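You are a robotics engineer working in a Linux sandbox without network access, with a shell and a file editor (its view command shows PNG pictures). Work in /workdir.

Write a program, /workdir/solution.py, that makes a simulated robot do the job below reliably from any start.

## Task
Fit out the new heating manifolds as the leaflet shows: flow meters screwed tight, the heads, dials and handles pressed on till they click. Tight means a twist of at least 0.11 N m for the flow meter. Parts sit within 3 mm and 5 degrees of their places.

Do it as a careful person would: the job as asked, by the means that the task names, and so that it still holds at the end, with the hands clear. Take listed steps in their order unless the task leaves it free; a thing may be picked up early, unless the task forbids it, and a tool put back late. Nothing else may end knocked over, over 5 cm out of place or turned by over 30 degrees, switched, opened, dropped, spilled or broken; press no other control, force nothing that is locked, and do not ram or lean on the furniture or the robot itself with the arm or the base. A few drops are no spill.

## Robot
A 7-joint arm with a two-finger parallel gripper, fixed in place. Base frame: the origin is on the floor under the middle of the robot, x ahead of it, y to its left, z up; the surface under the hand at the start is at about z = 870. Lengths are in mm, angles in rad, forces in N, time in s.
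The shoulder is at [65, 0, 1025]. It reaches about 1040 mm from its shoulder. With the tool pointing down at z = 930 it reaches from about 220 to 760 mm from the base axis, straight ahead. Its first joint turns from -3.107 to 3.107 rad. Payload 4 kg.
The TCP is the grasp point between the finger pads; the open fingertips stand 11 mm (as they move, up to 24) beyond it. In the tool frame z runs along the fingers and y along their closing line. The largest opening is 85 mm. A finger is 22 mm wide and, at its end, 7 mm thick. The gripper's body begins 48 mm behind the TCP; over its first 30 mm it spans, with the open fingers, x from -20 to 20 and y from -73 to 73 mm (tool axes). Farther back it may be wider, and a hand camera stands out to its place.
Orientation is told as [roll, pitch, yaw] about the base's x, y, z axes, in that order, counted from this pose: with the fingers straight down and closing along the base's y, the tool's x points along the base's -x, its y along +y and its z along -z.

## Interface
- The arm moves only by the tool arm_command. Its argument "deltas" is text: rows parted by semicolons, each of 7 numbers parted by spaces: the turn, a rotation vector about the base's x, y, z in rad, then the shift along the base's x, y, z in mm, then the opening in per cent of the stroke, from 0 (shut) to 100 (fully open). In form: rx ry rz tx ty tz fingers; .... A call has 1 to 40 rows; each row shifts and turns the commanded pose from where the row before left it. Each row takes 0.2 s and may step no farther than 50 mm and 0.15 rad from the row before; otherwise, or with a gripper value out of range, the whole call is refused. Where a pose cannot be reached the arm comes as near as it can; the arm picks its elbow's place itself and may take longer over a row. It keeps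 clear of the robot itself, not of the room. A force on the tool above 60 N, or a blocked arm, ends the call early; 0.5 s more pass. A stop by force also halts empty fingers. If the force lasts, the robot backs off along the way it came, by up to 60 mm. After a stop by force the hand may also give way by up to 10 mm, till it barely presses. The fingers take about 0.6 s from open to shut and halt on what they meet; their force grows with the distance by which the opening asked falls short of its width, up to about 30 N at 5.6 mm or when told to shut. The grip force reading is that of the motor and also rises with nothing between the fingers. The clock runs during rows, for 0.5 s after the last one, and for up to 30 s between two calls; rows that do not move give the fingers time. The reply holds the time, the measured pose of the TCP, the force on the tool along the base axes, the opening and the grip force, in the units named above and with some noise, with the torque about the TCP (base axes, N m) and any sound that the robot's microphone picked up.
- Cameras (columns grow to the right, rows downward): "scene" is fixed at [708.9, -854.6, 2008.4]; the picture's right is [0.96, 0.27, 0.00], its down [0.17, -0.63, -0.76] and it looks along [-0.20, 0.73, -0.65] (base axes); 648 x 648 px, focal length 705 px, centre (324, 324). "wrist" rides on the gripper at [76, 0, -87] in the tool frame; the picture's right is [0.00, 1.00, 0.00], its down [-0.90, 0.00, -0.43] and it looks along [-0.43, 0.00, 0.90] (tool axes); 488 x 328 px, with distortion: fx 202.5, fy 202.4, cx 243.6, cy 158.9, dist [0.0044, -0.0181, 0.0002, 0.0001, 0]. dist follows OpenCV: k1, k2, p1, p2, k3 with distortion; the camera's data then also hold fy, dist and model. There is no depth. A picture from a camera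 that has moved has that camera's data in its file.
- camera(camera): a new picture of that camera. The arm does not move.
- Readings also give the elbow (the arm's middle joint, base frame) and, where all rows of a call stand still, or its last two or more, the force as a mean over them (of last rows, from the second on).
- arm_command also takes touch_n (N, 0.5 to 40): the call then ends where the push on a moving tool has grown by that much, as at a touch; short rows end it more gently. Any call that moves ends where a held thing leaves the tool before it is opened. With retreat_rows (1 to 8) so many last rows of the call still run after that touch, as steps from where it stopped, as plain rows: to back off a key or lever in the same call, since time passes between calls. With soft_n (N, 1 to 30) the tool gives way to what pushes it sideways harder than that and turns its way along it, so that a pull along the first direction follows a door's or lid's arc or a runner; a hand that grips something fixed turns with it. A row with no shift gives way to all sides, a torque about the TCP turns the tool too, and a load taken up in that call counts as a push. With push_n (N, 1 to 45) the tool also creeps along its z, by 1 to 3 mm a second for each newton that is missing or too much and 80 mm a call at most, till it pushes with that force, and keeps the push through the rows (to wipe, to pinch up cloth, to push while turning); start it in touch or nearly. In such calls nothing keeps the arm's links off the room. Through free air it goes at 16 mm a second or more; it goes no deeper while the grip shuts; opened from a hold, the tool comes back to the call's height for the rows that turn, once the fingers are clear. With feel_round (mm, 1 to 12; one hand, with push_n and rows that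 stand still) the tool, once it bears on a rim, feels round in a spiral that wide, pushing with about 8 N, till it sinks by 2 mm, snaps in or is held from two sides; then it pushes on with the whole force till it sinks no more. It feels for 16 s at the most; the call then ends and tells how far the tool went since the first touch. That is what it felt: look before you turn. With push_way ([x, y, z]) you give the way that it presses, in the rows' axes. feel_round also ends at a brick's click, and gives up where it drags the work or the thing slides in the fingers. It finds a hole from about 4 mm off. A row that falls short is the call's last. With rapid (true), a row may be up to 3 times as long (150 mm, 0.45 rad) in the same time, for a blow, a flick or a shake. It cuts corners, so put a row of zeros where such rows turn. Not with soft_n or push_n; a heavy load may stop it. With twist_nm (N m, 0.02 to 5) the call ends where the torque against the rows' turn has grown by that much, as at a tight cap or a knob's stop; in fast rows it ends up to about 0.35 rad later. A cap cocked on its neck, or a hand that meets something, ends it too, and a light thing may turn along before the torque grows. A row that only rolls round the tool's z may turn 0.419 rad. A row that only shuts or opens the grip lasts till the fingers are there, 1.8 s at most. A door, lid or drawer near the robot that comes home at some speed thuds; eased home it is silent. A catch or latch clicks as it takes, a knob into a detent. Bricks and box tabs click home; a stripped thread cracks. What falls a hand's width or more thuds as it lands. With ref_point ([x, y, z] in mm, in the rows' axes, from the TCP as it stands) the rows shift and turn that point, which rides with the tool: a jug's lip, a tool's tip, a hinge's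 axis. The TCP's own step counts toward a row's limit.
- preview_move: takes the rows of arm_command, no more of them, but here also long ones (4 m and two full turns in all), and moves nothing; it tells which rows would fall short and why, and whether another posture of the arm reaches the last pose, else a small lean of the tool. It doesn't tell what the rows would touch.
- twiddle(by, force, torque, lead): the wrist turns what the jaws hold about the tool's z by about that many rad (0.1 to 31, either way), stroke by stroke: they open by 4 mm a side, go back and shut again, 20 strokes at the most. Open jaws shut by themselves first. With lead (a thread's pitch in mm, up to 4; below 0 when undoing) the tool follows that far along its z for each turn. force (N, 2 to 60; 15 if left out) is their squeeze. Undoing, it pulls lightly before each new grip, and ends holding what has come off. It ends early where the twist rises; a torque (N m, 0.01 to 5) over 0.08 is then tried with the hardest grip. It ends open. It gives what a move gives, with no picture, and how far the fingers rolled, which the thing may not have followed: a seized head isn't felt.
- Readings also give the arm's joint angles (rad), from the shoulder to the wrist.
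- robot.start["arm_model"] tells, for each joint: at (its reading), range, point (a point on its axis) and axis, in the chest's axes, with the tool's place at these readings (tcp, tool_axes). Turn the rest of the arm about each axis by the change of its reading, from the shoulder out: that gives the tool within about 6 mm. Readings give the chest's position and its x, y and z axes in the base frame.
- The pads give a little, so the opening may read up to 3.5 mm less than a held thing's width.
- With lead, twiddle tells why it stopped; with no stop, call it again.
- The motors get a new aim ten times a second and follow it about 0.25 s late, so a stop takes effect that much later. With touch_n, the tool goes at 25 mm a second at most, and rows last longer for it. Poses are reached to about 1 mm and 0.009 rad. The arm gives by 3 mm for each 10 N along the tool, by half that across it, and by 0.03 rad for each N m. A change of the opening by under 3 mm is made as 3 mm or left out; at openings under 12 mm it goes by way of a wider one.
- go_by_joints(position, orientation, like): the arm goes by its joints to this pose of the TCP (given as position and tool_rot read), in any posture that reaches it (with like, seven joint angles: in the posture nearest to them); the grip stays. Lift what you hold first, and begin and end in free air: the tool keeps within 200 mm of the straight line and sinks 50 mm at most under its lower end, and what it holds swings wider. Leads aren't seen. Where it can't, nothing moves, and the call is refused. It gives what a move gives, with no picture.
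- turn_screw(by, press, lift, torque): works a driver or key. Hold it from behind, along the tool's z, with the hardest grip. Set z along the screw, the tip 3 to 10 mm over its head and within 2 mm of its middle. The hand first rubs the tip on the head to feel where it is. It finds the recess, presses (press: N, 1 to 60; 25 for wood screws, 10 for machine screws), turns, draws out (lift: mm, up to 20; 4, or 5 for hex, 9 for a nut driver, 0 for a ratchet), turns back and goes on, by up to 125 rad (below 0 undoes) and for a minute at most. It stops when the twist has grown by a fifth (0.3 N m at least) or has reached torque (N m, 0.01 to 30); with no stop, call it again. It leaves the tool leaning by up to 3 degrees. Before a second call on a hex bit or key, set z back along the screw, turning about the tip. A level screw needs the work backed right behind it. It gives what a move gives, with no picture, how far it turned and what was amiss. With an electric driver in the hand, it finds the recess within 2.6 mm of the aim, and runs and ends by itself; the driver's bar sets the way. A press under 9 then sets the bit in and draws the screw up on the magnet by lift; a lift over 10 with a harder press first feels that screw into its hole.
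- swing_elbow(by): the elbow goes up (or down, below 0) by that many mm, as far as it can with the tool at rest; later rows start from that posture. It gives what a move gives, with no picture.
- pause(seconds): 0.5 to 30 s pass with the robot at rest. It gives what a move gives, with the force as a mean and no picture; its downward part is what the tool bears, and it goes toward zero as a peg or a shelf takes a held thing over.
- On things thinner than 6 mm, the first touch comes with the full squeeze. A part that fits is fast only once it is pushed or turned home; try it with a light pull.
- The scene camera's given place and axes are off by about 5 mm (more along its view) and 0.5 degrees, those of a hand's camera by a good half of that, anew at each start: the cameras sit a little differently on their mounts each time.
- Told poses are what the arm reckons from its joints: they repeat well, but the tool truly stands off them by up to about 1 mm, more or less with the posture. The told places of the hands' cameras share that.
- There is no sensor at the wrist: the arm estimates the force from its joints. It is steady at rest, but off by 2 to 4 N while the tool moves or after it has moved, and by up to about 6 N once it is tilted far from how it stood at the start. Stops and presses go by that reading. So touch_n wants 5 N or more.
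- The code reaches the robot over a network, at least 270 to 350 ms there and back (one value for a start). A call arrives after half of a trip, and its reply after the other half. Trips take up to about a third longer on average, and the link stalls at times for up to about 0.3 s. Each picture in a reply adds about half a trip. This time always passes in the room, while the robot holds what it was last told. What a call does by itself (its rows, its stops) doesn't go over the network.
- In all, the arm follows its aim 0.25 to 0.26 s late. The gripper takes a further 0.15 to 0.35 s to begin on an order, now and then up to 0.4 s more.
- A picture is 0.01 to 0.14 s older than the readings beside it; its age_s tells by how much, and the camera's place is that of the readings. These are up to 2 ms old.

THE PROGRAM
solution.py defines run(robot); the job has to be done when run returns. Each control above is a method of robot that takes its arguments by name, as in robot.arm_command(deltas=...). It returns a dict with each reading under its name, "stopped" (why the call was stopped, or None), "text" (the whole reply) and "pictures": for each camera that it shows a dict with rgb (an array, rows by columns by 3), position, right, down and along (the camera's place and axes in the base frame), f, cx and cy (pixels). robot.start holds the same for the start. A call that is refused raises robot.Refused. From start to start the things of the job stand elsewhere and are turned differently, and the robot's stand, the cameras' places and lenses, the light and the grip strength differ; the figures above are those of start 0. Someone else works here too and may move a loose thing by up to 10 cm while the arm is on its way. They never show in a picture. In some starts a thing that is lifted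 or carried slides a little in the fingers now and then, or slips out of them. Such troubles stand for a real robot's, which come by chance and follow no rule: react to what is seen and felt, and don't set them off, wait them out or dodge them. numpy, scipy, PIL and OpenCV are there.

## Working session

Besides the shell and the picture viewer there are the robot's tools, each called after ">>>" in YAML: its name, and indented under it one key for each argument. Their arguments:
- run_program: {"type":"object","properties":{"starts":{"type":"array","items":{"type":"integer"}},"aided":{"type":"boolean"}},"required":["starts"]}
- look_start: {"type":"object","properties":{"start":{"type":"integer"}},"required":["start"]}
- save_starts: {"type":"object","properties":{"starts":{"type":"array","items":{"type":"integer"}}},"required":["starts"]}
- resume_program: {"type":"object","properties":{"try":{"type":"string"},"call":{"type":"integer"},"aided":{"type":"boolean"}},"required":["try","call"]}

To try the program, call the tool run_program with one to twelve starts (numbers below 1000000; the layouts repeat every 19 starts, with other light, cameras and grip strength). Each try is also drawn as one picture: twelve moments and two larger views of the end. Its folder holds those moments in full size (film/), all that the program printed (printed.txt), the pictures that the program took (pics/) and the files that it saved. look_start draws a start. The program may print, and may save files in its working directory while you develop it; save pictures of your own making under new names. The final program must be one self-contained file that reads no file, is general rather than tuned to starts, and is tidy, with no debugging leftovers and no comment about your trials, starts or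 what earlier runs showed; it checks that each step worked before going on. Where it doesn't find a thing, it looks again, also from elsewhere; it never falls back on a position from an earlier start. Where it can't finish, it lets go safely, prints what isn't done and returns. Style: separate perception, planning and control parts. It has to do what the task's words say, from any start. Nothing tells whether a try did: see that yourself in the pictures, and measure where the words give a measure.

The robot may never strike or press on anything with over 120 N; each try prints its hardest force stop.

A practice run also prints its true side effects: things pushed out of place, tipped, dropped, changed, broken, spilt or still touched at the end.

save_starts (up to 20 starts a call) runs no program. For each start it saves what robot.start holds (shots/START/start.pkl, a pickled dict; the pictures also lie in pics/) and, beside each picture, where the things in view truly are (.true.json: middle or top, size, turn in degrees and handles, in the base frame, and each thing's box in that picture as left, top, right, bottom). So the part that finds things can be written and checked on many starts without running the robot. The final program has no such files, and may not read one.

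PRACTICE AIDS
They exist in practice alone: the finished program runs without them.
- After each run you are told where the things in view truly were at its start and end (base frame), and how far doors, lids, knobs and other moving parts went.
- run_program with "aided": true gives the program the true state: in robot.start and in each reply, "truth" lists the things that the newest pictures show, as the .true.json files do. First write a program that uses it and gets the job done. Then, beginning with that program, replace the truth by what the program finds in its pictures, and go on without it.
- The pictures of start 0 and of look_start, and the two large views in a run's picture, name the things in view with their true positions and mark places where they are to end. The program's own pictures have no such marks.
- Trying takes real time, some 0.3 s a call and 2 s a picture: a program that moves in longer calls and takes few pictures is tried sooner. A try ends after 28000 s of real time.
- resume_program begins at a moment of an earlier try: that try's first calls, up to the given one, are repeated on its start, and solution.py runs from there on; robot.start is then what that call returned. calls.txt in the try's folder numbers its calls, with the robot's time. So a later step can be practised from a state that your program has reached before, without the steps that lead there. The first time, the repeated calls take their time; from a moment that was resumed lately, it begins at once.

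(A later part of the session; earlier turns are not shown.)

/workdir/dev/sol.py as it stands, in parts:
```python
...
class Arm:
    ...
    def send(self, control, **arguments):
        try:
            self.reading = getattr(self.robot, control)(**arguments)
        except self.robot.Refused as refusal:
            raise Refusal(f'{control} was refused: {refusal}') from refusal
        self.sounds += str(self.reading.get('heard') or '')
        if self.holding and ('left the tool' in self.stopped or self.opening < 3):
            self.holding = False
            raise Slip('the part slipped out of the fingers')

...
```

>>> run_program:
  starts: [126,81,134,136,139,140,141,142]

```text
start 126: the program ran to its end; ended at 2576 s after 1019 calls; force stops 0; side effects: none; picture: runs/025_start126/film.png
truly, at the start (base frame, mm): valve insert middle [516.0, 306.0, 888.0], turned -70.0 degrees; valve insert middle [713.0, 158.0, 888.0], turned -98.0 degrees; valve insert middle [658.0, 351.0, 888.0], turned -139.0 degrees; valve insert middle [640.0, 211.0, 888.0], turned -97.0 degrees; flow meter middle [413.0, 272.0, 895.0], turned -86.0 degrees; valve head middle [508.0, -335.0, 890.0], turned 167.0 degrees; flow meter middle [477.0, 267.0, 895.0], turned -104.0 degrees; valve head middle [648.0, -304.0, 890.0], turned 104.0 degrees; flow meter middle [662.0, 489.0, 883.0], turned -39.0 degrees; valve head middle [429.0, -411.0, 890.0], turned 78.0 degrees; flow meter middle [483.0, 194.0, 895.0], turned 122.0 degrees; valve head middle [659.0, -41.0, 890.0], turned 100.0 degrees; dial thermometer middle [684.0, 434.0, 886.0], turned 93.0 degrees; wing handle middle [663.0, -141.0, 878.0], turned 69.0 degrees; dial thermometer middle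 [421.0, 568.0, 886.0], turned 77.0 degrees; wing handle middle [583.0, -123.0, 878.0], turned 116.0 degrees
truly, at the end (base frame, mm): flow meter middle [442.0, 115.0, 967.0], turned 154.0 degrees; valve head middle [526.0, 90.0, 964.0], turned -117.0 degrees; flow meter middle [442.0, 15.0, 967.0], turned 13.0 degrees; valve head middle [526.0, 40.0, 964.0], turned -142.0 degrees; flow meter middle [442.0, 65.0, 967.0], turned -121.0 degrees; valve head middle [526.0, -60.0, 964.0], turned 78.0 degrees; flow meter middle [442.0, -35.0, 967.0], turned 169.0 degrees; valve head middle [526.0, -10.0, 963.0], turned 11.0 degrees; dial thermometer middle [442.0, 173.0, 946.0], turned 101.0 degrees; wing handle middle [442.0, 238.0, 950.0], turned 90.0 degrees; dial thermometer middle [526.0, 173.0, 946.0], turned 6.0 degrees; wing handle middle [526.0, 238.0, 950.0], turned -90.0 degrees; brackets drawer middle [846.0, 154.0, 1063.0], slid to 0.0 (shut 0.0, open 160.0); dowels drawer middle [846.0, 154.0, 1145.0], slid to 0.0 (shut 0.0, open 160.0); coach screws drawer middle [846.0, 154.0, 981.0], slid to 0.0 (shut 0.0, open 160.0); blocks drawer middle [846.0, 18.0, 1063.0], slid to 0.0 (shut 0.0, open 160.0)
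truly, parts that move: keys drawer slides from 0 (shut) to 160 (open) mm: -0 at the start, -0 to -0 on the way, -0 at the end; nickel bars drawer slides from 0 (shut) to 160 (open) mm: 0 at the start, 0 to 0 on the way, 0 at the end; brackets drawer slides from 0 (shut) to 160 (open) mm: 0 at the start, 0 to 0 on the way, 0 at the end; blocks drawer slides from 0 (shut) to 160 (open) mm: 0 at the start, 0 to 0 on the way, 0 at the end; mirror plates drawer slides from 0 (shut) to 160 (open) mm: 0 at the start, 0 to 0 on the way, 0 at the end; inserts drawer slides from 0 (shut) to 160 (open) mm: 0 at the start, 0 to 0 on the way, 0 at the end; coach screws drawer slides from 0 (shut) to 160 (open) mm: 0 at the start, 0 to 0 on the way, 0 at the end; wedge pins drawer slides from 0 (shut) to 160 (open) mm: 0 at the start, 0 to 0 on the way, 0 at the end
All parts are fitted.

start 81: the program ran to its end; ended at 3173 s after 1360 calls; force stops 0; side effects: none; picture: runs/025_start81/film.png
truly, at the start (base frame, mm): valve insert middle [678.0, 156.0, 888.0], turned 159.0 degrees; valve insert middle [529.0, 288.0, 888.0], turned 153.0 degrees; valve insert middle [711.0, 319.0, 888.0], turned -17.0 degrees; valve insert middle [580.0, 305.0, 888.0], turned -31.0 degrees; flow meter middle [377.0, 365.0, 883.0], turned -79.0 degrees; valve head middle [653.0, 49.0, 890.0], turned 169.0 degrees; flow meter middle [375.0, 133.0, 883.0], turned -93.0 degrees; valve head middle [676.0, -172.0, 890.0], turned 87.0 degrees; flow meter middle [489.0, 205.0, 895.0], turned 64.0 degrees; valve head middle [548.0, -230.0, 890.0], turned -77.0 degrees; flow meter middle [618.0, 496.0, 883.0], turned -70.0 degrees; valve head middle [725.0, -291.0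, 890.0], turned -1.0 degrees; dial thermometer middle [533.0, 528.0, 890.0], turned 5.0 degrees; wing handle middle [532.0, -363.0, 878.0], turned 48.0 degrees; dial thermometer middle [429.0, 568.0, 886.0], turned 28.0 degrees; wing handle middle [468.0, -275.0, 878.0], turned -33.0 degrees
truly, at the end (base frame, mm): flow meter middle [442.0, 15.0, 967.0], turned -103.0 degrees; valve head middle [526.0, 90.0, 964.0], turned -163.0 degrees; flow meter middle [442.0, 65.0, 967.0], turned -23.0 degrees; valve head middle [526.0, 40.0, 964.0], turned 129.0 degrees; flow meter middle [442.0, -35.0, 967.0], turned -106.0 degrees; valve head middle [526.0, -10.0, 964.0], turned 98.0 degrees; flow meter middle [442.0, 115.0, 967.0], turned 153.0 degrees; valve head middle [526.0, -60.0, 964.0], turned -24.0 degrees; dial thermometer middle [481.0, 112.0, 904.0], turned 165.0 degrees; wing handle middle [442.0, 238.0, 950.0], turned 90.0 degrees; dial thermometer middle [526.0, 173.0, 946.0], turned 48.0 degrees; wing handle middle [526.0, 238.0, 950.0], turned -90.0 degrees; brackets drawer middle [846.0, 154.0, 1063.0], slid to 0.0 (shut 0.0, open 160.0); dowels drawer middle [846.0, 154.0, 1145.0], slid to 0.0 (shut 0.0, open 160.0); coach screws drawer middle [846.0, 154.0, 981.0], slid to 0.0 (shut 0.0, open 160.0); blocks drawer middle [846.0, 18.0, 1063.0], slid to 0.0 (shut 0.0, open 160.0)
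truly, parts that move: brackets drawer slides from 0 (shut) to 160 (open) mm: 0 at the start, 0 to 0 on the way, 0 at the end; dowels drawer slides from 0 (shut) to 160 (open) mm: 0 at the start, 0 to 0 on the way, 0 at the end; coach screws drawer slides from 0 (shut) to 160 (open) mm: 0 at the start, 0 to 0 on the way, 0 at the end; blocks drawer slides from 0 (shut) to 160 (open) mm: 0 at the start, 0 to 0 on the way, 0 at the end
Not fitted: red dial.

start 134: the program ran to its end; ended at 2731 s after 1102 calls; force stops 0; side effects: none; picture: runs/025_start134/film.png
truly, at the start (base frame, mm): valve insert middle [430.0, 189.0, 888.0], turned 83.0 degrees; valve insert middle [653.0, -65.0, 888.0], turned -166.0 degrees; valve insert middle [425.0, -41.0, 888.0], turned 156.0 degrees; valve insert middle [508.0, 364.0, 888.0], turned -81.0 degrees; flow meter middle [689.0, 103.0, 883.0], turned 162.0 degrees; valve head middle [598.0, -433.0, 890.0], turned -116.0 degrees; flow meter middle [643.0, 231.0, 883.0], turned -140.0 degrees; valve head middle [474.0, -605.0, 890.0], turned -48.0 degrees; flow meter middle [620.0, 95.0, 883.0], turned 82.0 degrees; valve head middle [464.0, -364.0, 890.0], turned 149.0 degrees; flow meter middle [652.0, 185.0, 883.0], turned 159.0 degrees; valve head middle [510.0, -506.0, 890.0], turned -88.0 degrees; dial thermometer middle [574.0, 306.0, 894.0], turned -128.0 degrees; wing handle middle [709.0, -486.0, 878.0], turned 141.0 degrees; dial thermometer middle [533.0, 60.0, 898.0], turned 160.0 degrees; wing handle middle [602.0, -673.0, 878.0], turned 124.0 degrees
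truly, at the end (base frame, mm): flow meter middle [492.0, -135.0, 967.0], turned 151.0 degrees; valve head middle [576.0, -210.0, 964.0], turned 92.0 degrees; flow meter middle [492.0, -185.0, 967.0], turned -111.0 degrees; valve head middle [576.0, -110.0, 964.0], turned 164.0 degrees; flow meter middle [492.0, -235.0, 967.0], turned -138.0 degrees; valve head middle [576.0, -260.0, 964.0], turned -27.0 degrees; flow meter middle [492.0, -85.0, 967.0], turned 126.0 degrees; valve head middle [576.0, -160.0, 964.0], turned -31.0 degrees; dial thermometer middle [492.0, -27.0, 946.0], turned -29.0 degrees; wing handle middle [492.0, 38.0, 950.0], turned -90.0 degrees; dial thermometer middle [576.0, -27.0, 946.0], turned 102.0 degrees; wing handle middle [576.0, 38.0, 950.0], turned 90.0 degrees; brackets drawer middle [896.0, -46.0, 1063.0], slid to 0.0 (shut 0.0, open 160.0); dowels drawer middle [896.0, -46.0, 1145.0], slid to 0.0 (shut 0.0, open 160.0); coach screws drawer middle [896.0, -46.0, 981.0], slid to 0.0 (shut 0.0, open 160.0); nickel bars drawer middle [896.0, 131.0, 1063.0], slid to 0.0 (shut 0.0, open 160.0)
truly, parts that move: brackets drawer slides from 0 (shut) to 160 (open) mm: 0 at the start, 0 to 0 on the way, 0 at the end; dowels drawer slides from 0 (shut) to 160 (open) mm: 0 at the start, 0 to 0 on the way, 0 at the end; coach screws drawer slides from 0 (shut) to 160 (open) mm: 0 at the start, 0 to 0 on the way, 0 at the end; nickel bars drawer slides from 0 (shut) to 160 (open) mm: 0 at the start, 0 to 0 on the way, 0 at the end
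All parts are fitted.

start 136: the program ran to its end; ended at 2130 s after 806 calls; force stops 0; side effects: none; picture: runs/025_start136/film.png
truly, at the start (base frame, mm): valve insert middle [441.0, 460.0, 888.0], turned 117.0 degrees; valve insert middle [630.0, 127.0, 888.0], turned -172.0 degrees; valve insert middle [614.0, 323.0, 888.0], turned -84.0 degrees; valve insert middle [376.0, 468.0, 888.0], turned 128.0 degrees; flow meter middle [529.0, 21.0, 883.0], turned -96.0 degrees; valve head middle [417.0, -406.0, 890.0], turned -81.0 degrees; flow meter middle [569.0, 392.0, 883.0], turned -55.0 degrees; valve head middle [552.0, -248.0, 890.0], turned -112.0 degrees; flow meter middle [536.0, -72.0, 883.0], turned -6.0 degrees; valve head middle [429.0, -536.0, 890.0], turned 92.0 degrees; flow meter middle [598.0, -11.0, 883.0], turned -66.0 degrees; valve head middle [519.0, -377.0, 890.0], turned 32.0 degrees; dial thermometer middle [365.0, 204.0, 883.0], turned 74.0 degrees; wing handle middle [361.0, -512.0, 878.0], turned 170.0 degrees; dial thermometer middle [593.0, 195.0, 886.0], turned -49.0 degrees; wing handle middle [451.0, -296.0, 878.0], turned 52.0 degrees
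truly, at the end (base frame, mm): flow meter middle [392.0, 15.0, 967.0], turned 145.0 degrees; valve head middle [476.0, -160.0, 964.0], turned -107.0 degrees; flow meter middle [392.0, -135.0, 967.0], turned 38.0 degrees; valve head middle [476.0, -10.0, 964.0], turned -156.0 degrees; flow meter middle [392.0, -35.0, 967.0], turned 171.0 degrees; valve head middle [476.0, -110.0, 964.0], turned -38.0 degrees; flow meter middle [392.0, -85.0, 967.0], turned -170.0 degrees; valve head middle [476.0, -60.0, 964.0], turned -53.0 degrees; dial thermometer middle [392.0, 73.0, 946.0], turned -39.0 degrees; wing handle middle [392.0, 138.0, 950.0], turned -90.0 degrees; dial thermometer middle [476.0, 73.0, 946.0], turned -110.0 degrees; wing handle middle [476.0, 138.0, 950.0], turned 90.0 degrees; nickel bars drawer middle [796.0, 231.0, 1063.0], slid to 0.0 (shut 0.0, open 160.0); brass pulls drawer middle [796.0, 231.0, 1145.0], slid to 0.0 (shut 0.0, open 160.0); brackets drawer middle [796.0, 54.0, 1063.0], slid to 0.0 (shut 0.0, open 160.0); dowels drawer middle [796.0, 54.0, 1145.0], slid to 0.0 (shut 0.0, open 160.0)
truly, parts that move: nickel bars drawer slides from 0 (shut) to 160 (open) mm: 0 at the start, 0 to 0 on the way, 0 at the end; brass pulls drawer slides from 0 (shut) to 160 (open) mm: 0 at the start, 0 to 0 on the way, 0 at the end; brackets drawer slides from 0 (shut) to 160 (open) mm: 0 at the start, 0 to 0 on the way, 0 at the end; dowels drawer slides from 0 (shut) to 160 (open) mm: 0 at the start, 0 to 0 on the way, 0 at the end
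All parts are fitted.

start 139: the program ran to its end; ended at 2049 s after 791 calls; force stops 0; side effects: none; picture: runs/025_start139/film.png
truly, at the start (base frame, mm): valve insert middle [526.0, -254.0, 888.0], turned 46.0 degrees; valve insert middle [580.0, -390.0, 888.0], turned 77.0 degrees; valve insert middle [506.0, -452.0, 888.0], turned 2.0 degrees; valve insert middle [692.0, -113.0, 888.0], turned 125.0 degrees; flow meter middle [533.0, -332.0, 883.0], turned -57.0 degrees; valve head middle [34.0, -685.0, 890.0], turned 176.0 degrees; flow meter middle [593.0, 7.0, 883.0], turned -67.0 degrees; valve head middle [227.0, -735.0, 890.0], turned -58.0 degrees; flow meter middle [674.0, -210.0, 883.0], turned -172.0 degrees; valve head middle [-10.0, -586.0, 890.0], turned -164.0 degrees; flow meter middle [400.0, -493.0, 883.0], turned 115.0 degrees; valve head middle [222.0, -585.0, 890.0], turned -19.0 degrees; dial thermometer middle [658.0, -52.0, 886.0], turned -6.0 degrees; wing handle middle [121.0, -698.0, 878.0], turned 47.0 degrees; dial thermometer middle [492.0, -147.0, 895.0], turned 165.0 degrees; wing handle middle [84.0, -531.0, 878.0], turned -29.0 degrees
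truly, at the end (base frame, mm): flow meter middle [323.0, -302.0, 967.0], turned -153.0 degrees; valve head middle [330.0, -414.0, 964.0], turned -123.0 degrees; flow meter middle [217.0, -408.0, 967.0], turned 100.0 degrees; valve head middle [294.0, -450.0, 964.0], turned -45.0 degrees; flow meter middle [288.0, -337.0, 967.0], turned -12.0 degrees; valve head middle [259.0, -485.0, 964.0], turned 46.0 degrees; flow meter middle [252.0, -373.0, 967.0], turned -42.0 degrees; valve head middle [365.0, -379.0, 964.0], turned -166.0 degrees; dial thermometer middle [364.0, -261.0, 946.0], turned 5.0 degrees; wing handle middle [410.0, -215.0, 950.0], turned -135.0 degrees; dial thermometer middle [424.0, -320.0, 946.0], turned -118.0 degrees; wing handle middle [470.0, -274.0, 950.0], turned 45.0 degrees; brackets drawer middle [636.0, -560.0, 1063.0], slid to 0.0 (shut 0.0, open 160.0); dowels drawer middle [636.0, -560.0, 1145.0], slid to 0.0 (shut 0.0, open 160.0); coach screws drawer middle [636.0, -560.0, 981.0], slid to 0.0 (shut 0.0, open 160.0); nickel bars drawer middle [761.0, -435.0, 1063.0], slid to 0.0 (shut 0.0, open 160.0)
truly, parts that move: brackets drawer slides from 0 (shut) to 160 (open) mm: 0 at the start, 0 to 0 on the way, 0 at the end; dowels drawer slides from 0 (shut) to 160 (open) mm: 0 at the start, 0 to 0 on the way, 0 at the end; coach screws drawer slides from 0 (shut) to 160 (open) mm: 0 at the start, 0 to 0 on the way, 0 at the end; nickel bars drawer slides from 0 (shut) to 160 (open) mm: 0 at the start, 0 to 0 on the way, 0 at the end
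All parts are fitted.

start 140: the program ran to its end; ended at 2159 s after 775 calls; force stops 0; side effects: none; picture: runs/025_start140/film.png
truly, at the start (base frame, mm): valve insert middle [342.0, 633.0, 888.0], turned 18.0 degrees; valve insert middle [459.0, 535.0, 888.0], turned 151.0 degrees; valve insert middle [-10.0, 634.0, 888.0], turned -27.0 degrees; valve insert middle [201.0, 624.0, 888.0], turned -94.0 degrees; flow meter middle [163.0, 687.0, 883.0], turned -168.0 degrees; valve head middle [661.0, -88.0, 890.0], turned 169.0 degrees; flow meter middle [434.0, 408.0, 883.0], turned -11.0 degrees; valve head middle [644.0, 273.0, 890.0], turned -10.0 degrees; flow meter middle [257.0, 599.0, 883.0], turned -153.0 degrees; valve head middle [520.0, 25.0, 890.0], turned -43.0 degrees; flow meter middle [97.0, 709.0, 883.0], turned 43.0 degrees; valve head middle [414.0, 112.0, 890.0], turned -34.0 degrees; dial thermometer middle [251.0, 437.0, 898.0], turned 67.0 degrees; wing handle middle [574.0, 149.0, 878.0], turned -52.0 degrees; dial thermometer middle [356.0, 463.0, 886.0], turned 21.0 degrees; wing handle middle [696.0, 102.0, 878.0], turned -10.0 degrees
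truly, at the end (base frame, mm): flow meter middle [302.0, 323.0, 967.0], turned -99.0 degrees; valve head middle [485.0, 259.0, 964.0], turned -36.0 degrees; flow meter middle [373.0, 253.0, 967.0], turned 146.0 degrees; valve head middle [450.0, 294.0, 964.0], turned 144.0 degrees; flow meter middle [337.0, 288.0, 967.0], turned -99.0 degrees; valve head middle [414.0, 330.0, 964.0], turned 77.0 degrees; flow meter middle [408.0, 217.0, 967.0], turned 43.0 degrees; valve head middle [379.0, 365.0, 964.0], turned 15.0 degrees; dial thermometer middle [261.0, 364.0, 946.0], turned 145.0 degrees; wing handle middle [215.0, 410.0, 950.0], turned -45.0 degrees; dial thermometer middle [320.0, 423.0, 946.0], turned -75.0 degrees; wing handle middle [274.0, 470.0, 950.0], turned 135.0 degrees; nickel bars drawer middle [435.0, 761.0, 1063.0], slid to 0.0 (shut 0.0, open 160.0); brass pulls drawer middle [435.0, 761.0, 1145.0], slid to 0.0 (shut 0.0, open 160.0); beech dowel middle [567.0, 609.0, 1133.0], turned -49.0 degrees; brackets drawer middle [560.0, 636.0, 1063.0], slid to 0.0 (shut 0.0, open 160.0)
truly, parts that move: nickel bars drawer slides from 0 (shut) to 160 (open) mm: 0 at the start, 0 to 0 on the way, 0 at the end; brass pulls drawer slides from 0 (shut) to 160 (open) mm: 0 at the start, 0 to 0 on the way, 0 at the end; brackets drawer slides from 0 (shut) to 160 (open) mm: 0 at the start, 0 to 0 on the way, 0 at the end
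All parts are fitted.

start 141: the program ran to its end; ended at 2434 s after 929 calls; force stops 0; side effects: none; picture: runs/025_start141/film.png
truly, at the start (base frame, mm): valve insert middle [637.0, 340.0, 888.0], turned 20.0 degrees; valve insert middle [648.0, 189.0, 888.0], turned 58.0 degrees; valve insert middle [667.0, 259.0, 888.0], turned -12.0 degrees; valve insert middle [633.0, 139.0, 888.0], turned -141.0 degrees; flow meter middle [604.0, 410.0, 883.0], turned 90.0 degrees; valve head middle [632.0, -126.0, 890.0], turned 169.0 degrees; flow meter middle [598.0, 66.0, 883.0], turned 65.0 degrees; valve head middle [502.0, -405.0, 890.0], turned 91.0 degrees; flow meter middle [542.0, 432.0, 883.0], turned -123.0 degrees; valve head middle [619.0, -440.0, 890.0], turned -152.0 degrees; flow meter middle [591.0, 5.0, 884.0], turned -49.0 degrees; valve head middle [508.0, -497.0, 890.0], turned 176.0 degrees; dial thermometer middle [484.0, 124.0, 898.0], turned -32.0 degrees; wing handle middle [566.0, -258.0, 878.0], turned -172.0 degrees; dial thermometer middle [421.0, 467.0, 886.0], turned -32.0 degrees; wing handle middle [432.0, -469.0, 878.0], turned 165.0 degrees
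truly, at the end (base frame, mm): flow meter middle [442.0, -85.0, 967.0], turned -91.0 degrees; valve head middle [526.0, -10.0, 964.0], turned -80.0 degrees; flow meter middle [442.0, 15.0, 967.0], turned -121.0 degrees; valve head middle [526.0, -160.0, 964.0], turned -19.0 degrees; flow meter middle [442.0, -135.0, 967.0], turned 82.0 degrees; valve head middle [526.0, -60.0, 964.0], turned -93.0 degrees; flow meter middle [442.0, -35.0, 967.0], turned -92.0 degrees; valve head middle [526.0, -110.0, 964.0], turned 151.0 degrees; dial thermometer middle [442.0, 73.0, 946.0], turned 116.0 degrees; wing handle middle [442.0, 138.0, 950.0], turned 90.0 degrees; dial thermometer middle [526.0, 73.0, 946.0], turned -85.0 degrees; wing handle middle [526.0, 138.0, 950.0], turned -90.0 degrees; brackets drawer middle [846.0, 54.0, 1063.0], slid to 0.0 (shut 0.0, open 160.0); dowels drawer middle [846.0, 54.0, 1145.0], slid to 0.0 (shut 0.0, open 160.0); coach screws drawer middle [846.0, 54.0, 981.0], slid to 0.0 (shut 0.0, open 160.0); nickel bars drawer middle [846.0, 231.0, 1063.0], slid to 0.0 (shut 0.0, open 160.0)
truly, parts that move: brackets drawer slides from 0 (shut) to 160 (open) mm: 0 at the start, 0 to 0 on the way, 0 at the end; dowels drawer slides from 0 (shut) to 160 (open) mm: 0 at the start, 0 to 0 on the way, 0 at the end; coach screws drawer slides from 0 (shut) to 160 (open) mm: 0 at the start, 0 to 0 on the way, 0 at the end; nickel bars drawer slides from 0 (shut) to 160 (open) mm: 0 at the start, 0 to 0 on the way, 0 at the end
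All parts are fitted.

start 142: the program ran to its end; ended at 2186 s after 839 calls; force stops 0; side effects: none; picture: runs/025_start142/film.png
truly, at the start (base frame, mm): valve insert middle [547.0, 174.0, 888.0], turned -163.0 degrees; valve insert middle [615.0, 22.0, 888.0], turned 69.0 degrees; valve insert middle [552.0, 107.0, 888.0], turned -85.0 degrees; valve insert middle [529.0, 289.0, 888.0], turned 96.0 degrees; flow meter middle [454.0, 441.0, 883.0], turned -34.0 degrees; valve head middle [419.0, -433.0, 890.0], turned 58.0 degrees; flow meter middle [544.0, 1.0, 883.0], turned -29.0 degrees; valve head middle [452.0, -344.0, 890.0], turned 157.0 degrees; flow meter middle [575.0, 380.0, 883.0], turned 130.0 degrees; valve head middle [653.0, -163.0, 890.0], turned -37.0 degrees; flow meter middle [541.0, -51.0, 883.0], turned 49.0 degrees; valve head middle [642.0, -422.0, 890.0], turned 8.0 degrees; dial thermometer middle [655.0, 159.0, 886.0], turned 54.0 degrees; wing handle middle [603.0, -289.0, 878.0], turned -18.0 degrees; dial thermometer middle [402.0, 304.0, 895.0], turned 107.0 degrees; wing handle middle [520.0, -249.0, 878.0], turned 82.0 degrees
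truly, at the end (base frame, mm): flow meter middle [392.0, -135.0, 967.0], turned 94.0 degrees; valve head middle [476.0, -60.0, 964.0], turned 45.0 degrees; flow meter middle [392.0, -85.0, 967.0], turned -56.0 degrees; valve head middle [476.0, -160.0, 964.0], turned -55.0 degrees; flow meter middle [392.0, -35.0, 967.0], turned -123.0 degrees; valve head middle [476.0, -111.0, 964.0], turned -135.0 degrees; flow meter middle [392.0, 15.0, 967.0], turned -55.0 degrees; valve head middle [476.0, -10.0, 964.0], turned -97.0 degrees; dial thermometer middle [392.0, 73.0, 946.0], turned 122.0 degrees; wing handle middle [392.0, 138.0, 950.0], turned -90.0 degrees; dial thermometer middle [476.0, 73.0, 946.0], turned -99.0 degrees; wing handle middle [476.0, 138.0, 950.0], turned 90.0 degrees; nickel bars drawer middle [796.0, 231.0, 1063.0], slid to 0.0 (shut 0.0, open 160.0); brass pulls drawer middle [796.0, 231.0, 1145.0], slid to 0.0 (shut 0.0, open 160.0); brackets drawer middle [796.0, 54.0, 1063.0], slid to 0.0 (shut 0.0, open 160.0); dowels drawer middle [796.0, 54.0, 1145.0], slid to 0.0 (shut 0.0, open 160.0)
truly, parts that move: nickel bars drawer slides from 0 (shut) to 160 (open) mm: 0 at the start, 0 to 0 on the way, 0 at the end; brass pulls drawer slides from 0 (shut) to 160 (open) mm: 0 at the start, 0 to 0 on the way, 0 at the end; brackets drawer slides from 0 (shut) to 160 (open) mm: 0 at the start, 0 to 0 on the way, 0 at the end; dowels drawer slides from 0 (shut) to 160 (open) mm: 0 at the start, 0 to 0 on the way, 0 at the end
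All parts are fitted.
```

```bash
cd /workdir/runs; for d in 025_*; do echo == $d; grep "TROUBLE\|ROUND\|SEARCH\|END\|SHORT\|NOLOW\|SHOVE\|NONE\|MOVED\|ASIDE" $d/trace.txt | sed 's/TROUBLE in advance //; s/the part slipped out of the fingers//' | cut -c1-170; done
```

```text
== 025_start126
92 209s   Trouble the flow meter is hard to get at; others go first at [-17, -44, 125] []
122 276s   SHOVE None 6.8s
133 314s   Slip  at [84, -611, 69] ['carry', 'ferry']
140 325s   ROUND flow meter  meter[170,322,14] t99 m0.90; meter[160,-80,14] t98 m0.88; meter[140,120,14] t98 m0.94; meter[186,-625,14] t99 m0.94
234 531s   Slip  at [45, -647, 71] ['carry', 'ferry']
240 542s   ROUND valve head  head[23,-508,19] t90 m0.84; head[164,-476,19] t90 m0.80; head[175,-212,19] t90 m0.82; head[184,-520,19] t90 m0.96
273 613s   Slip  at [56, -631, 64] ['take', 'creep']
278 621s   ROUND valve head  head[23,-508,19] t90 m0.84; head[175,-212,19] t90 m0.82; head[164,-475,19] t90 m0.79; head[53,-647,19] t90 m0.81
593 1376s   Slip  at [123, 85, 90] ['carry', 'ferry']
599 1388s   ROUND flow meter  meter[157,-80,14] t99 m0.88; meter[60,-540,14] t98 m0.79; meter[116,120,23] t0 m0.85
750 2010s   Slip  at [-14, 382, 73] ['carry', 'ferry']
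755 2019s   ROUND blue dial  blue dial[-62,29,32] t46 m0.59; blue dial[-28,392,7] t180 m1.00
977 2489s   Slip  at [142, -89, 72] ['carry', 'ferry']
982 2499s   ROUND red handle  red handle[138,-127,15] t0 m0.81
1019 2576s END cpu 103 []
== 025_start134
51 126s   Trouble the valve head is not where it was at [-43, -353, 80] ['take', 'reach_for']
62 148s   ROUND valve head LOST head[63,-407,20] t90 m0.88; head[-25,-481,19] t90 m0.80; head[-81,-382,19] t90 m0.48; head[-59,-579,19] t90 m0.92
155 341s   Slip  at [115, 33, 87] ['carry', 'ferry']
166 361s   ROUND valve insert LOST insert[-110,-15,19] t0 m0.72; insert[-116,148,11] t79 m0.43; insert[102,31,19] t0 m0.60
223 486s   Trouble the way in is not clear at [-53, 184, 78] ['take', 'reach_for']
309 679s   Slip  at [72, -396, 82] ['carry', 'ferry']
323 704s   ROUND valve head LOST head[-81,-382,19] t90 m0.48; head[-64,-296,41] t170 m0.48; head[-24,-481,19] t90 m0.74
374 808s   Trouble the valve head is not where it was at [-120, -276, 139] []
385 832s   ROUND valve head LOST head[-81,-382,19] t90 m0.48; head[-74,-20,32] t90 m0.38
389 842s   Trouble the valve head is not where it was at [-128, -52, 129] []
399 865s   ROUND valve head LOST head[-81,-382,19] t90 m0.48; head[-59,-339,19] t90 m0.88
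497 1081s   Slip  at [63, -414, 83] ['carry', 'ferry']
503 1093s   ROUND valve head  head[123,-489,19] t90 m0.73
508 1098s   Trouble the valve head is hard to get at; others go first at [94, -478, 114] []
512 1104s   SHOVE None 7.2s
746 1783s   Slip  at [125, 24, 90] ['carry', 'ferry']
753 1796s   ROUND flow meter  meter[116,265,14] t98 m0.86; meter[148,7,14] t98 m0.83
825 2069s   NOLOW
1058 2642s   Slip  at [160, -120, 74] ['take', 'creep']
1064 2653s   ROUND red handle  red handle[163,-118,15] t0 m0.82
1102 2731s END cpu 153 []
== 025_start136
140 311s   Trouble the red dial is not where it was at [60, -139, 132] []
216 483s   Slip  at [182, 249, 63] ['take', 'creep']
223 499s   ROUND valve insert  insert[225,190,11] t79 m0.42; insert[182,249,19] t0 m0.98
325 717s   Trouble the valve head is not where it was at [-22, -438, 59] ['take', 'reach_for']
806 2130s END cpu 77 []
== 025_start139
246 526s   Trouble the valve head is not where it was at [-57, -460, 60] ['take', 'reach_for']
791 2049s END cpu 88 []
== 025_start140
116 280s   Trouble the blue dial is not where it was at [-128, -111, 133] []
120 288s   Trouble the blue dial is not where it was at [-33, -21, 138] []
379 877s   Trouble the valve head is not where it was at [140, -380, 87] ['take', 'reach_for']
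775 2158s END cpu 86 []
== 025_start141
82 202s   Slip  at [131, -348, 67] ['carry', 'ferry']
87 210s   ROUND red handle  red handle[123,-358,7] t90 m0.91
113 263s   Trouble the red dial is not where it was at [-59, -53, 127] []
239 558s   Slip  at [156, -233, 79] ['carry', 'ferry']
244 566s   ROUND valve head  head[134,-514,19] t90 m0.86; head[18,-477,19] t90 m0.79; head[23,-569,19] t90 m0.80; head[182,-220,19] t90 m0.99; head[-3,-280,32] t90 m0.40
331 762s   inhand MOVED [-3.7  0.4 22.8] [ -1. -27.   2.] 
401 915s   NOLOW
524 1276s   NOLOW
707 1982s   NOLOW
929 2434s END cpu 85 []
== 025_start142
119 273s   Trouble the valve head is not where it was at [21, -253, 125] []
317 711s   inhand MOVED [ 0.1  0.5 22.1] [ 1. -9.  0.] 
338 757s   Slip  at [94, -426, 97] ['carry', 'ferry']
345 768s   ROUND valve head  head[161,-60,20] t90 m0.77; head[5,-393,20] t90 m0.77
484 1166s   Slip  at [138, 312, 71] ['take', 'creep']
490 1177s   ROUND flow meter  meter[12,372,14] t99 m0.86; meter[136,-173,14] t98 m0.87; meter[114,293,14] t99 m0.91
839 2185s END cpu 83 []
== 025_start81
169 390s   Slip  at [217, 145, 74] ['take', 'creep']
176 404s   ROUND valve insert  insert[222,195,11] t79 m0.46; insert[226,152,19] t0 m0.89
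192 439s   Slip  at [184, 69, 90] ['carry', 'ferry']
205 463s   ROUND valve insert LOST insert[221,189,19] t0 m0.51; insert[243,56,11] t79 m0.60
218 491s   Trouble the valve insert is not where it was at [197, 198, 83] ['take', 'reach_for']
276 616s   Slip  at [143, -18, 86] ['carry', 'ferry']
281 624s   ROUND valve insert  insert[170,-7,11] t79 m0.66
505 1116s   Slip  at [176, -469, 89] ['carry', 'ferry']
512 1128s   ROUND valve head  head[-1,54,32] t90 m0.38; head[99,-259,20] t90 m0.80
686 1704s   Slip  at [133, -122, 65] ['carry', 'ferry']
692 1717s   ROUND flow meter  meter[103,123,14] t98 m0.76; meter[228,-134,14] t98 m0.80
760 1954s   inhand MOVED [ 0.5 -0.1  1.2] [-0.  9. -1.] 
936 2420s   Slip  at [-42, 0, 136] ['carry', 'ferry']
947 2438s   ROUND red dial LOST red dial[-2,-59,20] t180 m0.58
949 2443s plan red dial[-1,-59,20] t180 m0.63  NONE 0.3s
949 2443s   Trouble the red dial is hard to get at; others go first at [-105, -72, 126] []
954 2452s plan red dial[-4,-58,24] t171 m0.58  NONE 0.4s
954 2452s   SHOVE None 0.0s
954 2452s   Trouble no grip on the red dial at [-6, -39, 166] []
959 2462s   ROUND red dial  red dial[-3,-59,20] t180 m0.69
965 2472s plan red dial[-2,-59,20] t180 m0.56  NONE 0.4s
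965 2472s   SHOVE None 0.4s
965 2472s   Trouble no grip on the red dial at [-105, -71, 125] []
976 2493s   ROUND red dial LOST red dial[-2,-59,20] t180 m0.56
984 2505s SEARCH red dial red dial[-3,-58,24] t163 m0.80
990 2514s plan red dial[-3,-58,26] t162 m0.75  NONE 0.5s
990 2514s   SHOVE None 0.0s
990 2514s   Trouble no grip on the red dial at [-106, -71, 129] []
995 2521s plan red dial[-4,-58,26] t164 m0.82  NONE 0.5s
995 2521s   SHOVE None 0.0s
995 2521s   Trouble no grip on the red dial at [-78, -56, 153] []
1002 2531s plan red dial[-3,-58,25] t161 m0.78  NONE 0.4s
1002 2531s   SHOVE None 0.0s
1002 2531s   Trouble no grip on the red dial at [-22, -58, 173] []
1008 2540s plan red dial[-4,-57,26] t160 m0.74  NONE 0.5s
1008 2540s   SHOVE None 0.0s
1008 2540s   Trouble no grip on the red dial at [-77, -32, 151] []
1015 2551s   Trouble the red dial is not where it was at [-117, 35, 166] []
1021 2561s plan red dial[-3,-58,24] t161 m0.76  NONE 0.5s
1021 2561s   SHOVE None 0.1s
1021 2561s   Trouble no grip on the red dial at [-109, -59, 128] []
1026 2569s plan red dial[-3,-58,26] t160 m0.80  NONE 0.5s
1026 2569s   SHOVE None 0.0s
1026 2569s   Trouble no grip on the red dial at [-86, -47, 145] []
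1032 2579s plan red dial[-3,-58,26] t161 m0.81  NONE 0.4s
1032 2579s   SHOVE None 0.0s
1032 2579s   Trouble no grip on the red dial at [-23, -59, 172] []
1037 2587s plan red dial[-3,-58,26] t160 m0.74  NONE 0.5s
1037 2587s   SHOVE None 0.0s
1037 2587s   Trouble no grip on the red dial at [-78, -33, 151] []
1044 2597s plan red dial[-3,-58,25] t160 m0.80  NONE 0.4s
1044 2597s   SHOVE None 0.0s
1044 2597s   Trouble no grip on the red dial at [-109, -59, 129] []
1049 2605s plan red dial[-3,-58,25] t161 m0.82  NONE 0.5s
1049 2605s   SHOVE None 0.0s
1049 2605s   Trouble no grip on the red dial at [-86, -48, 146] []
1065 2640s   Slip  at [26, -448, 75] ['carry', 'ferry']
1070 2648s   ROUND blue handle  blue handle[84,-417,7] t90 m0.89
1220 2944s plan red dial[-4,-57,26] t160 m0.81  NONE 0.5s
1220 2944s   SHOVE None 0.0s
1220 2944s   Trouble no grip on the red dial at [18, 10, 184] []
1227 2954s plan red dial[-3,-58,26] t160 m0.81  NONE 0.5s
1227 2954s   SHOVE None 0.0s
1227 2954s   Trouble no grip on the red dial at [18, 10, 186] []
1235 2966s plan red dial[-3,-58,26] t160 m0.84  NONE 0.5s
1235 2966s   SHOVE None 0.0s
1235 2966s   Trouble no grip on the red dial at [17, 9, 185] []
1242 2977s plan red dial[-4,-57,27] t159 m0.81  NONE 0.5s
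1242 2977s   SHOVE None 0.0s
1242 2977s   Trouble no grip on the red dial at [17, 10, 185] []
1250 2988s plan red dial[-4,-58,25] t160 m0.82  NONE 0.5s
1250 2988s   SHOVE None 0.0s
1250 2988s   Trouble no grip on the red dial at [17, 10, 186] []
1257 2999s plan red dial[-3,-58,26] t160 m0.79  NONE 0.5s
1257 2999s   SHOVE None 0.0s
1257 2999s   Trouble no grip on the red dial at [17, 9, 185] []
1264 3010s plan red dial[-3,-58,25] t160 m0.81  NONE 0.4s
1264 3010s   SHOVE None 0.0s
1264 3010s   Trouble no grip on the red dial at [17, 9, 185] []
1271 3020s plan red dial[-3,-58,26] t160 m0.84  NONE 0.5s
1271 3020s   SHOVE None 0.0s
1271 3020s   Trouble no grip on the red dial at [18, 9, 184] []
1278 3031s plan red dial[-3,-58,26] t159 m0.83  NONE 0.5s
1278 3031s   SHOVE None 0.0s
1278 3031s   Trouble no grip on the red dial at [17, 9, 185] []
1286 3043s plan red dial[-3,-58,25] t160 m0.80  NONE 0.4s
1286 3043s   SHOVE None 0.0s
1286 3043s   Trouble no grip on the red dial at [17, 10, 186] []
1293 3054s plan red dial[-3,-58,25] t159 m0.82  NONE 0.4s
1293 3054s   SHOVE None 0.0s
1293 3054s   Trouble no grip on the red dial at [17, 9, 184] []
1300 3065s plan red dial[-4,-57,26] t159 m0.82  NONE 0.5s
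1300 3065s   SHOVE None 0.0s
1300 3065s   Trouble no grip on the red dial at [17, 9, 184] []
1308 3077s plan red dial[-4,-58,26] t160 m0.77  NONE 0.5s
1308 3077s   SHOVE None 0.0s
1308 3077s   Trouble no grip on the red dial at [17, 10, 185] []
1316 3088s plan red dial[-3,-58,25] t160 m0.82  NONE 0.4s
1316 3088s   SHOVE None 0.0s
1316 3088s   Trouble no grip on the red dial at [17, 10, 185] []
1323 3099s plan red dial[-3,-58,25] t161 m0.82  NONE 0.5s
1323 3099s   SHOVE None 0.0s
1323 3099s   Trouble no grip on the red dial at [17, 10, 185] []
1330 3110s plan red dial[-4,-58,25] t160 m0.81  NONE 0.5s
1330 3110s   SHOVE None 0.0s
1330 3110s   Trouble no grip on the red dial at [17, 9, 185] []
1337 3120s plan red dial[-3,-58,26] t160 m0.80  NONE 0.6s
1337 3120s   SHOVE None 0.0s
1337 3120s   Trouble no grip on the red dial at [17, 9, 185] []
1344 3131s plan red dial[-3,-58,25] t159 m0.81  NONE 0.5s
1344 3131s   SHOVE None 0.0s
1344 3131s   Trouble no grip on the red dial at [17, 10, 185] []
1360 3173s END cpu 168 ['red dial']
```

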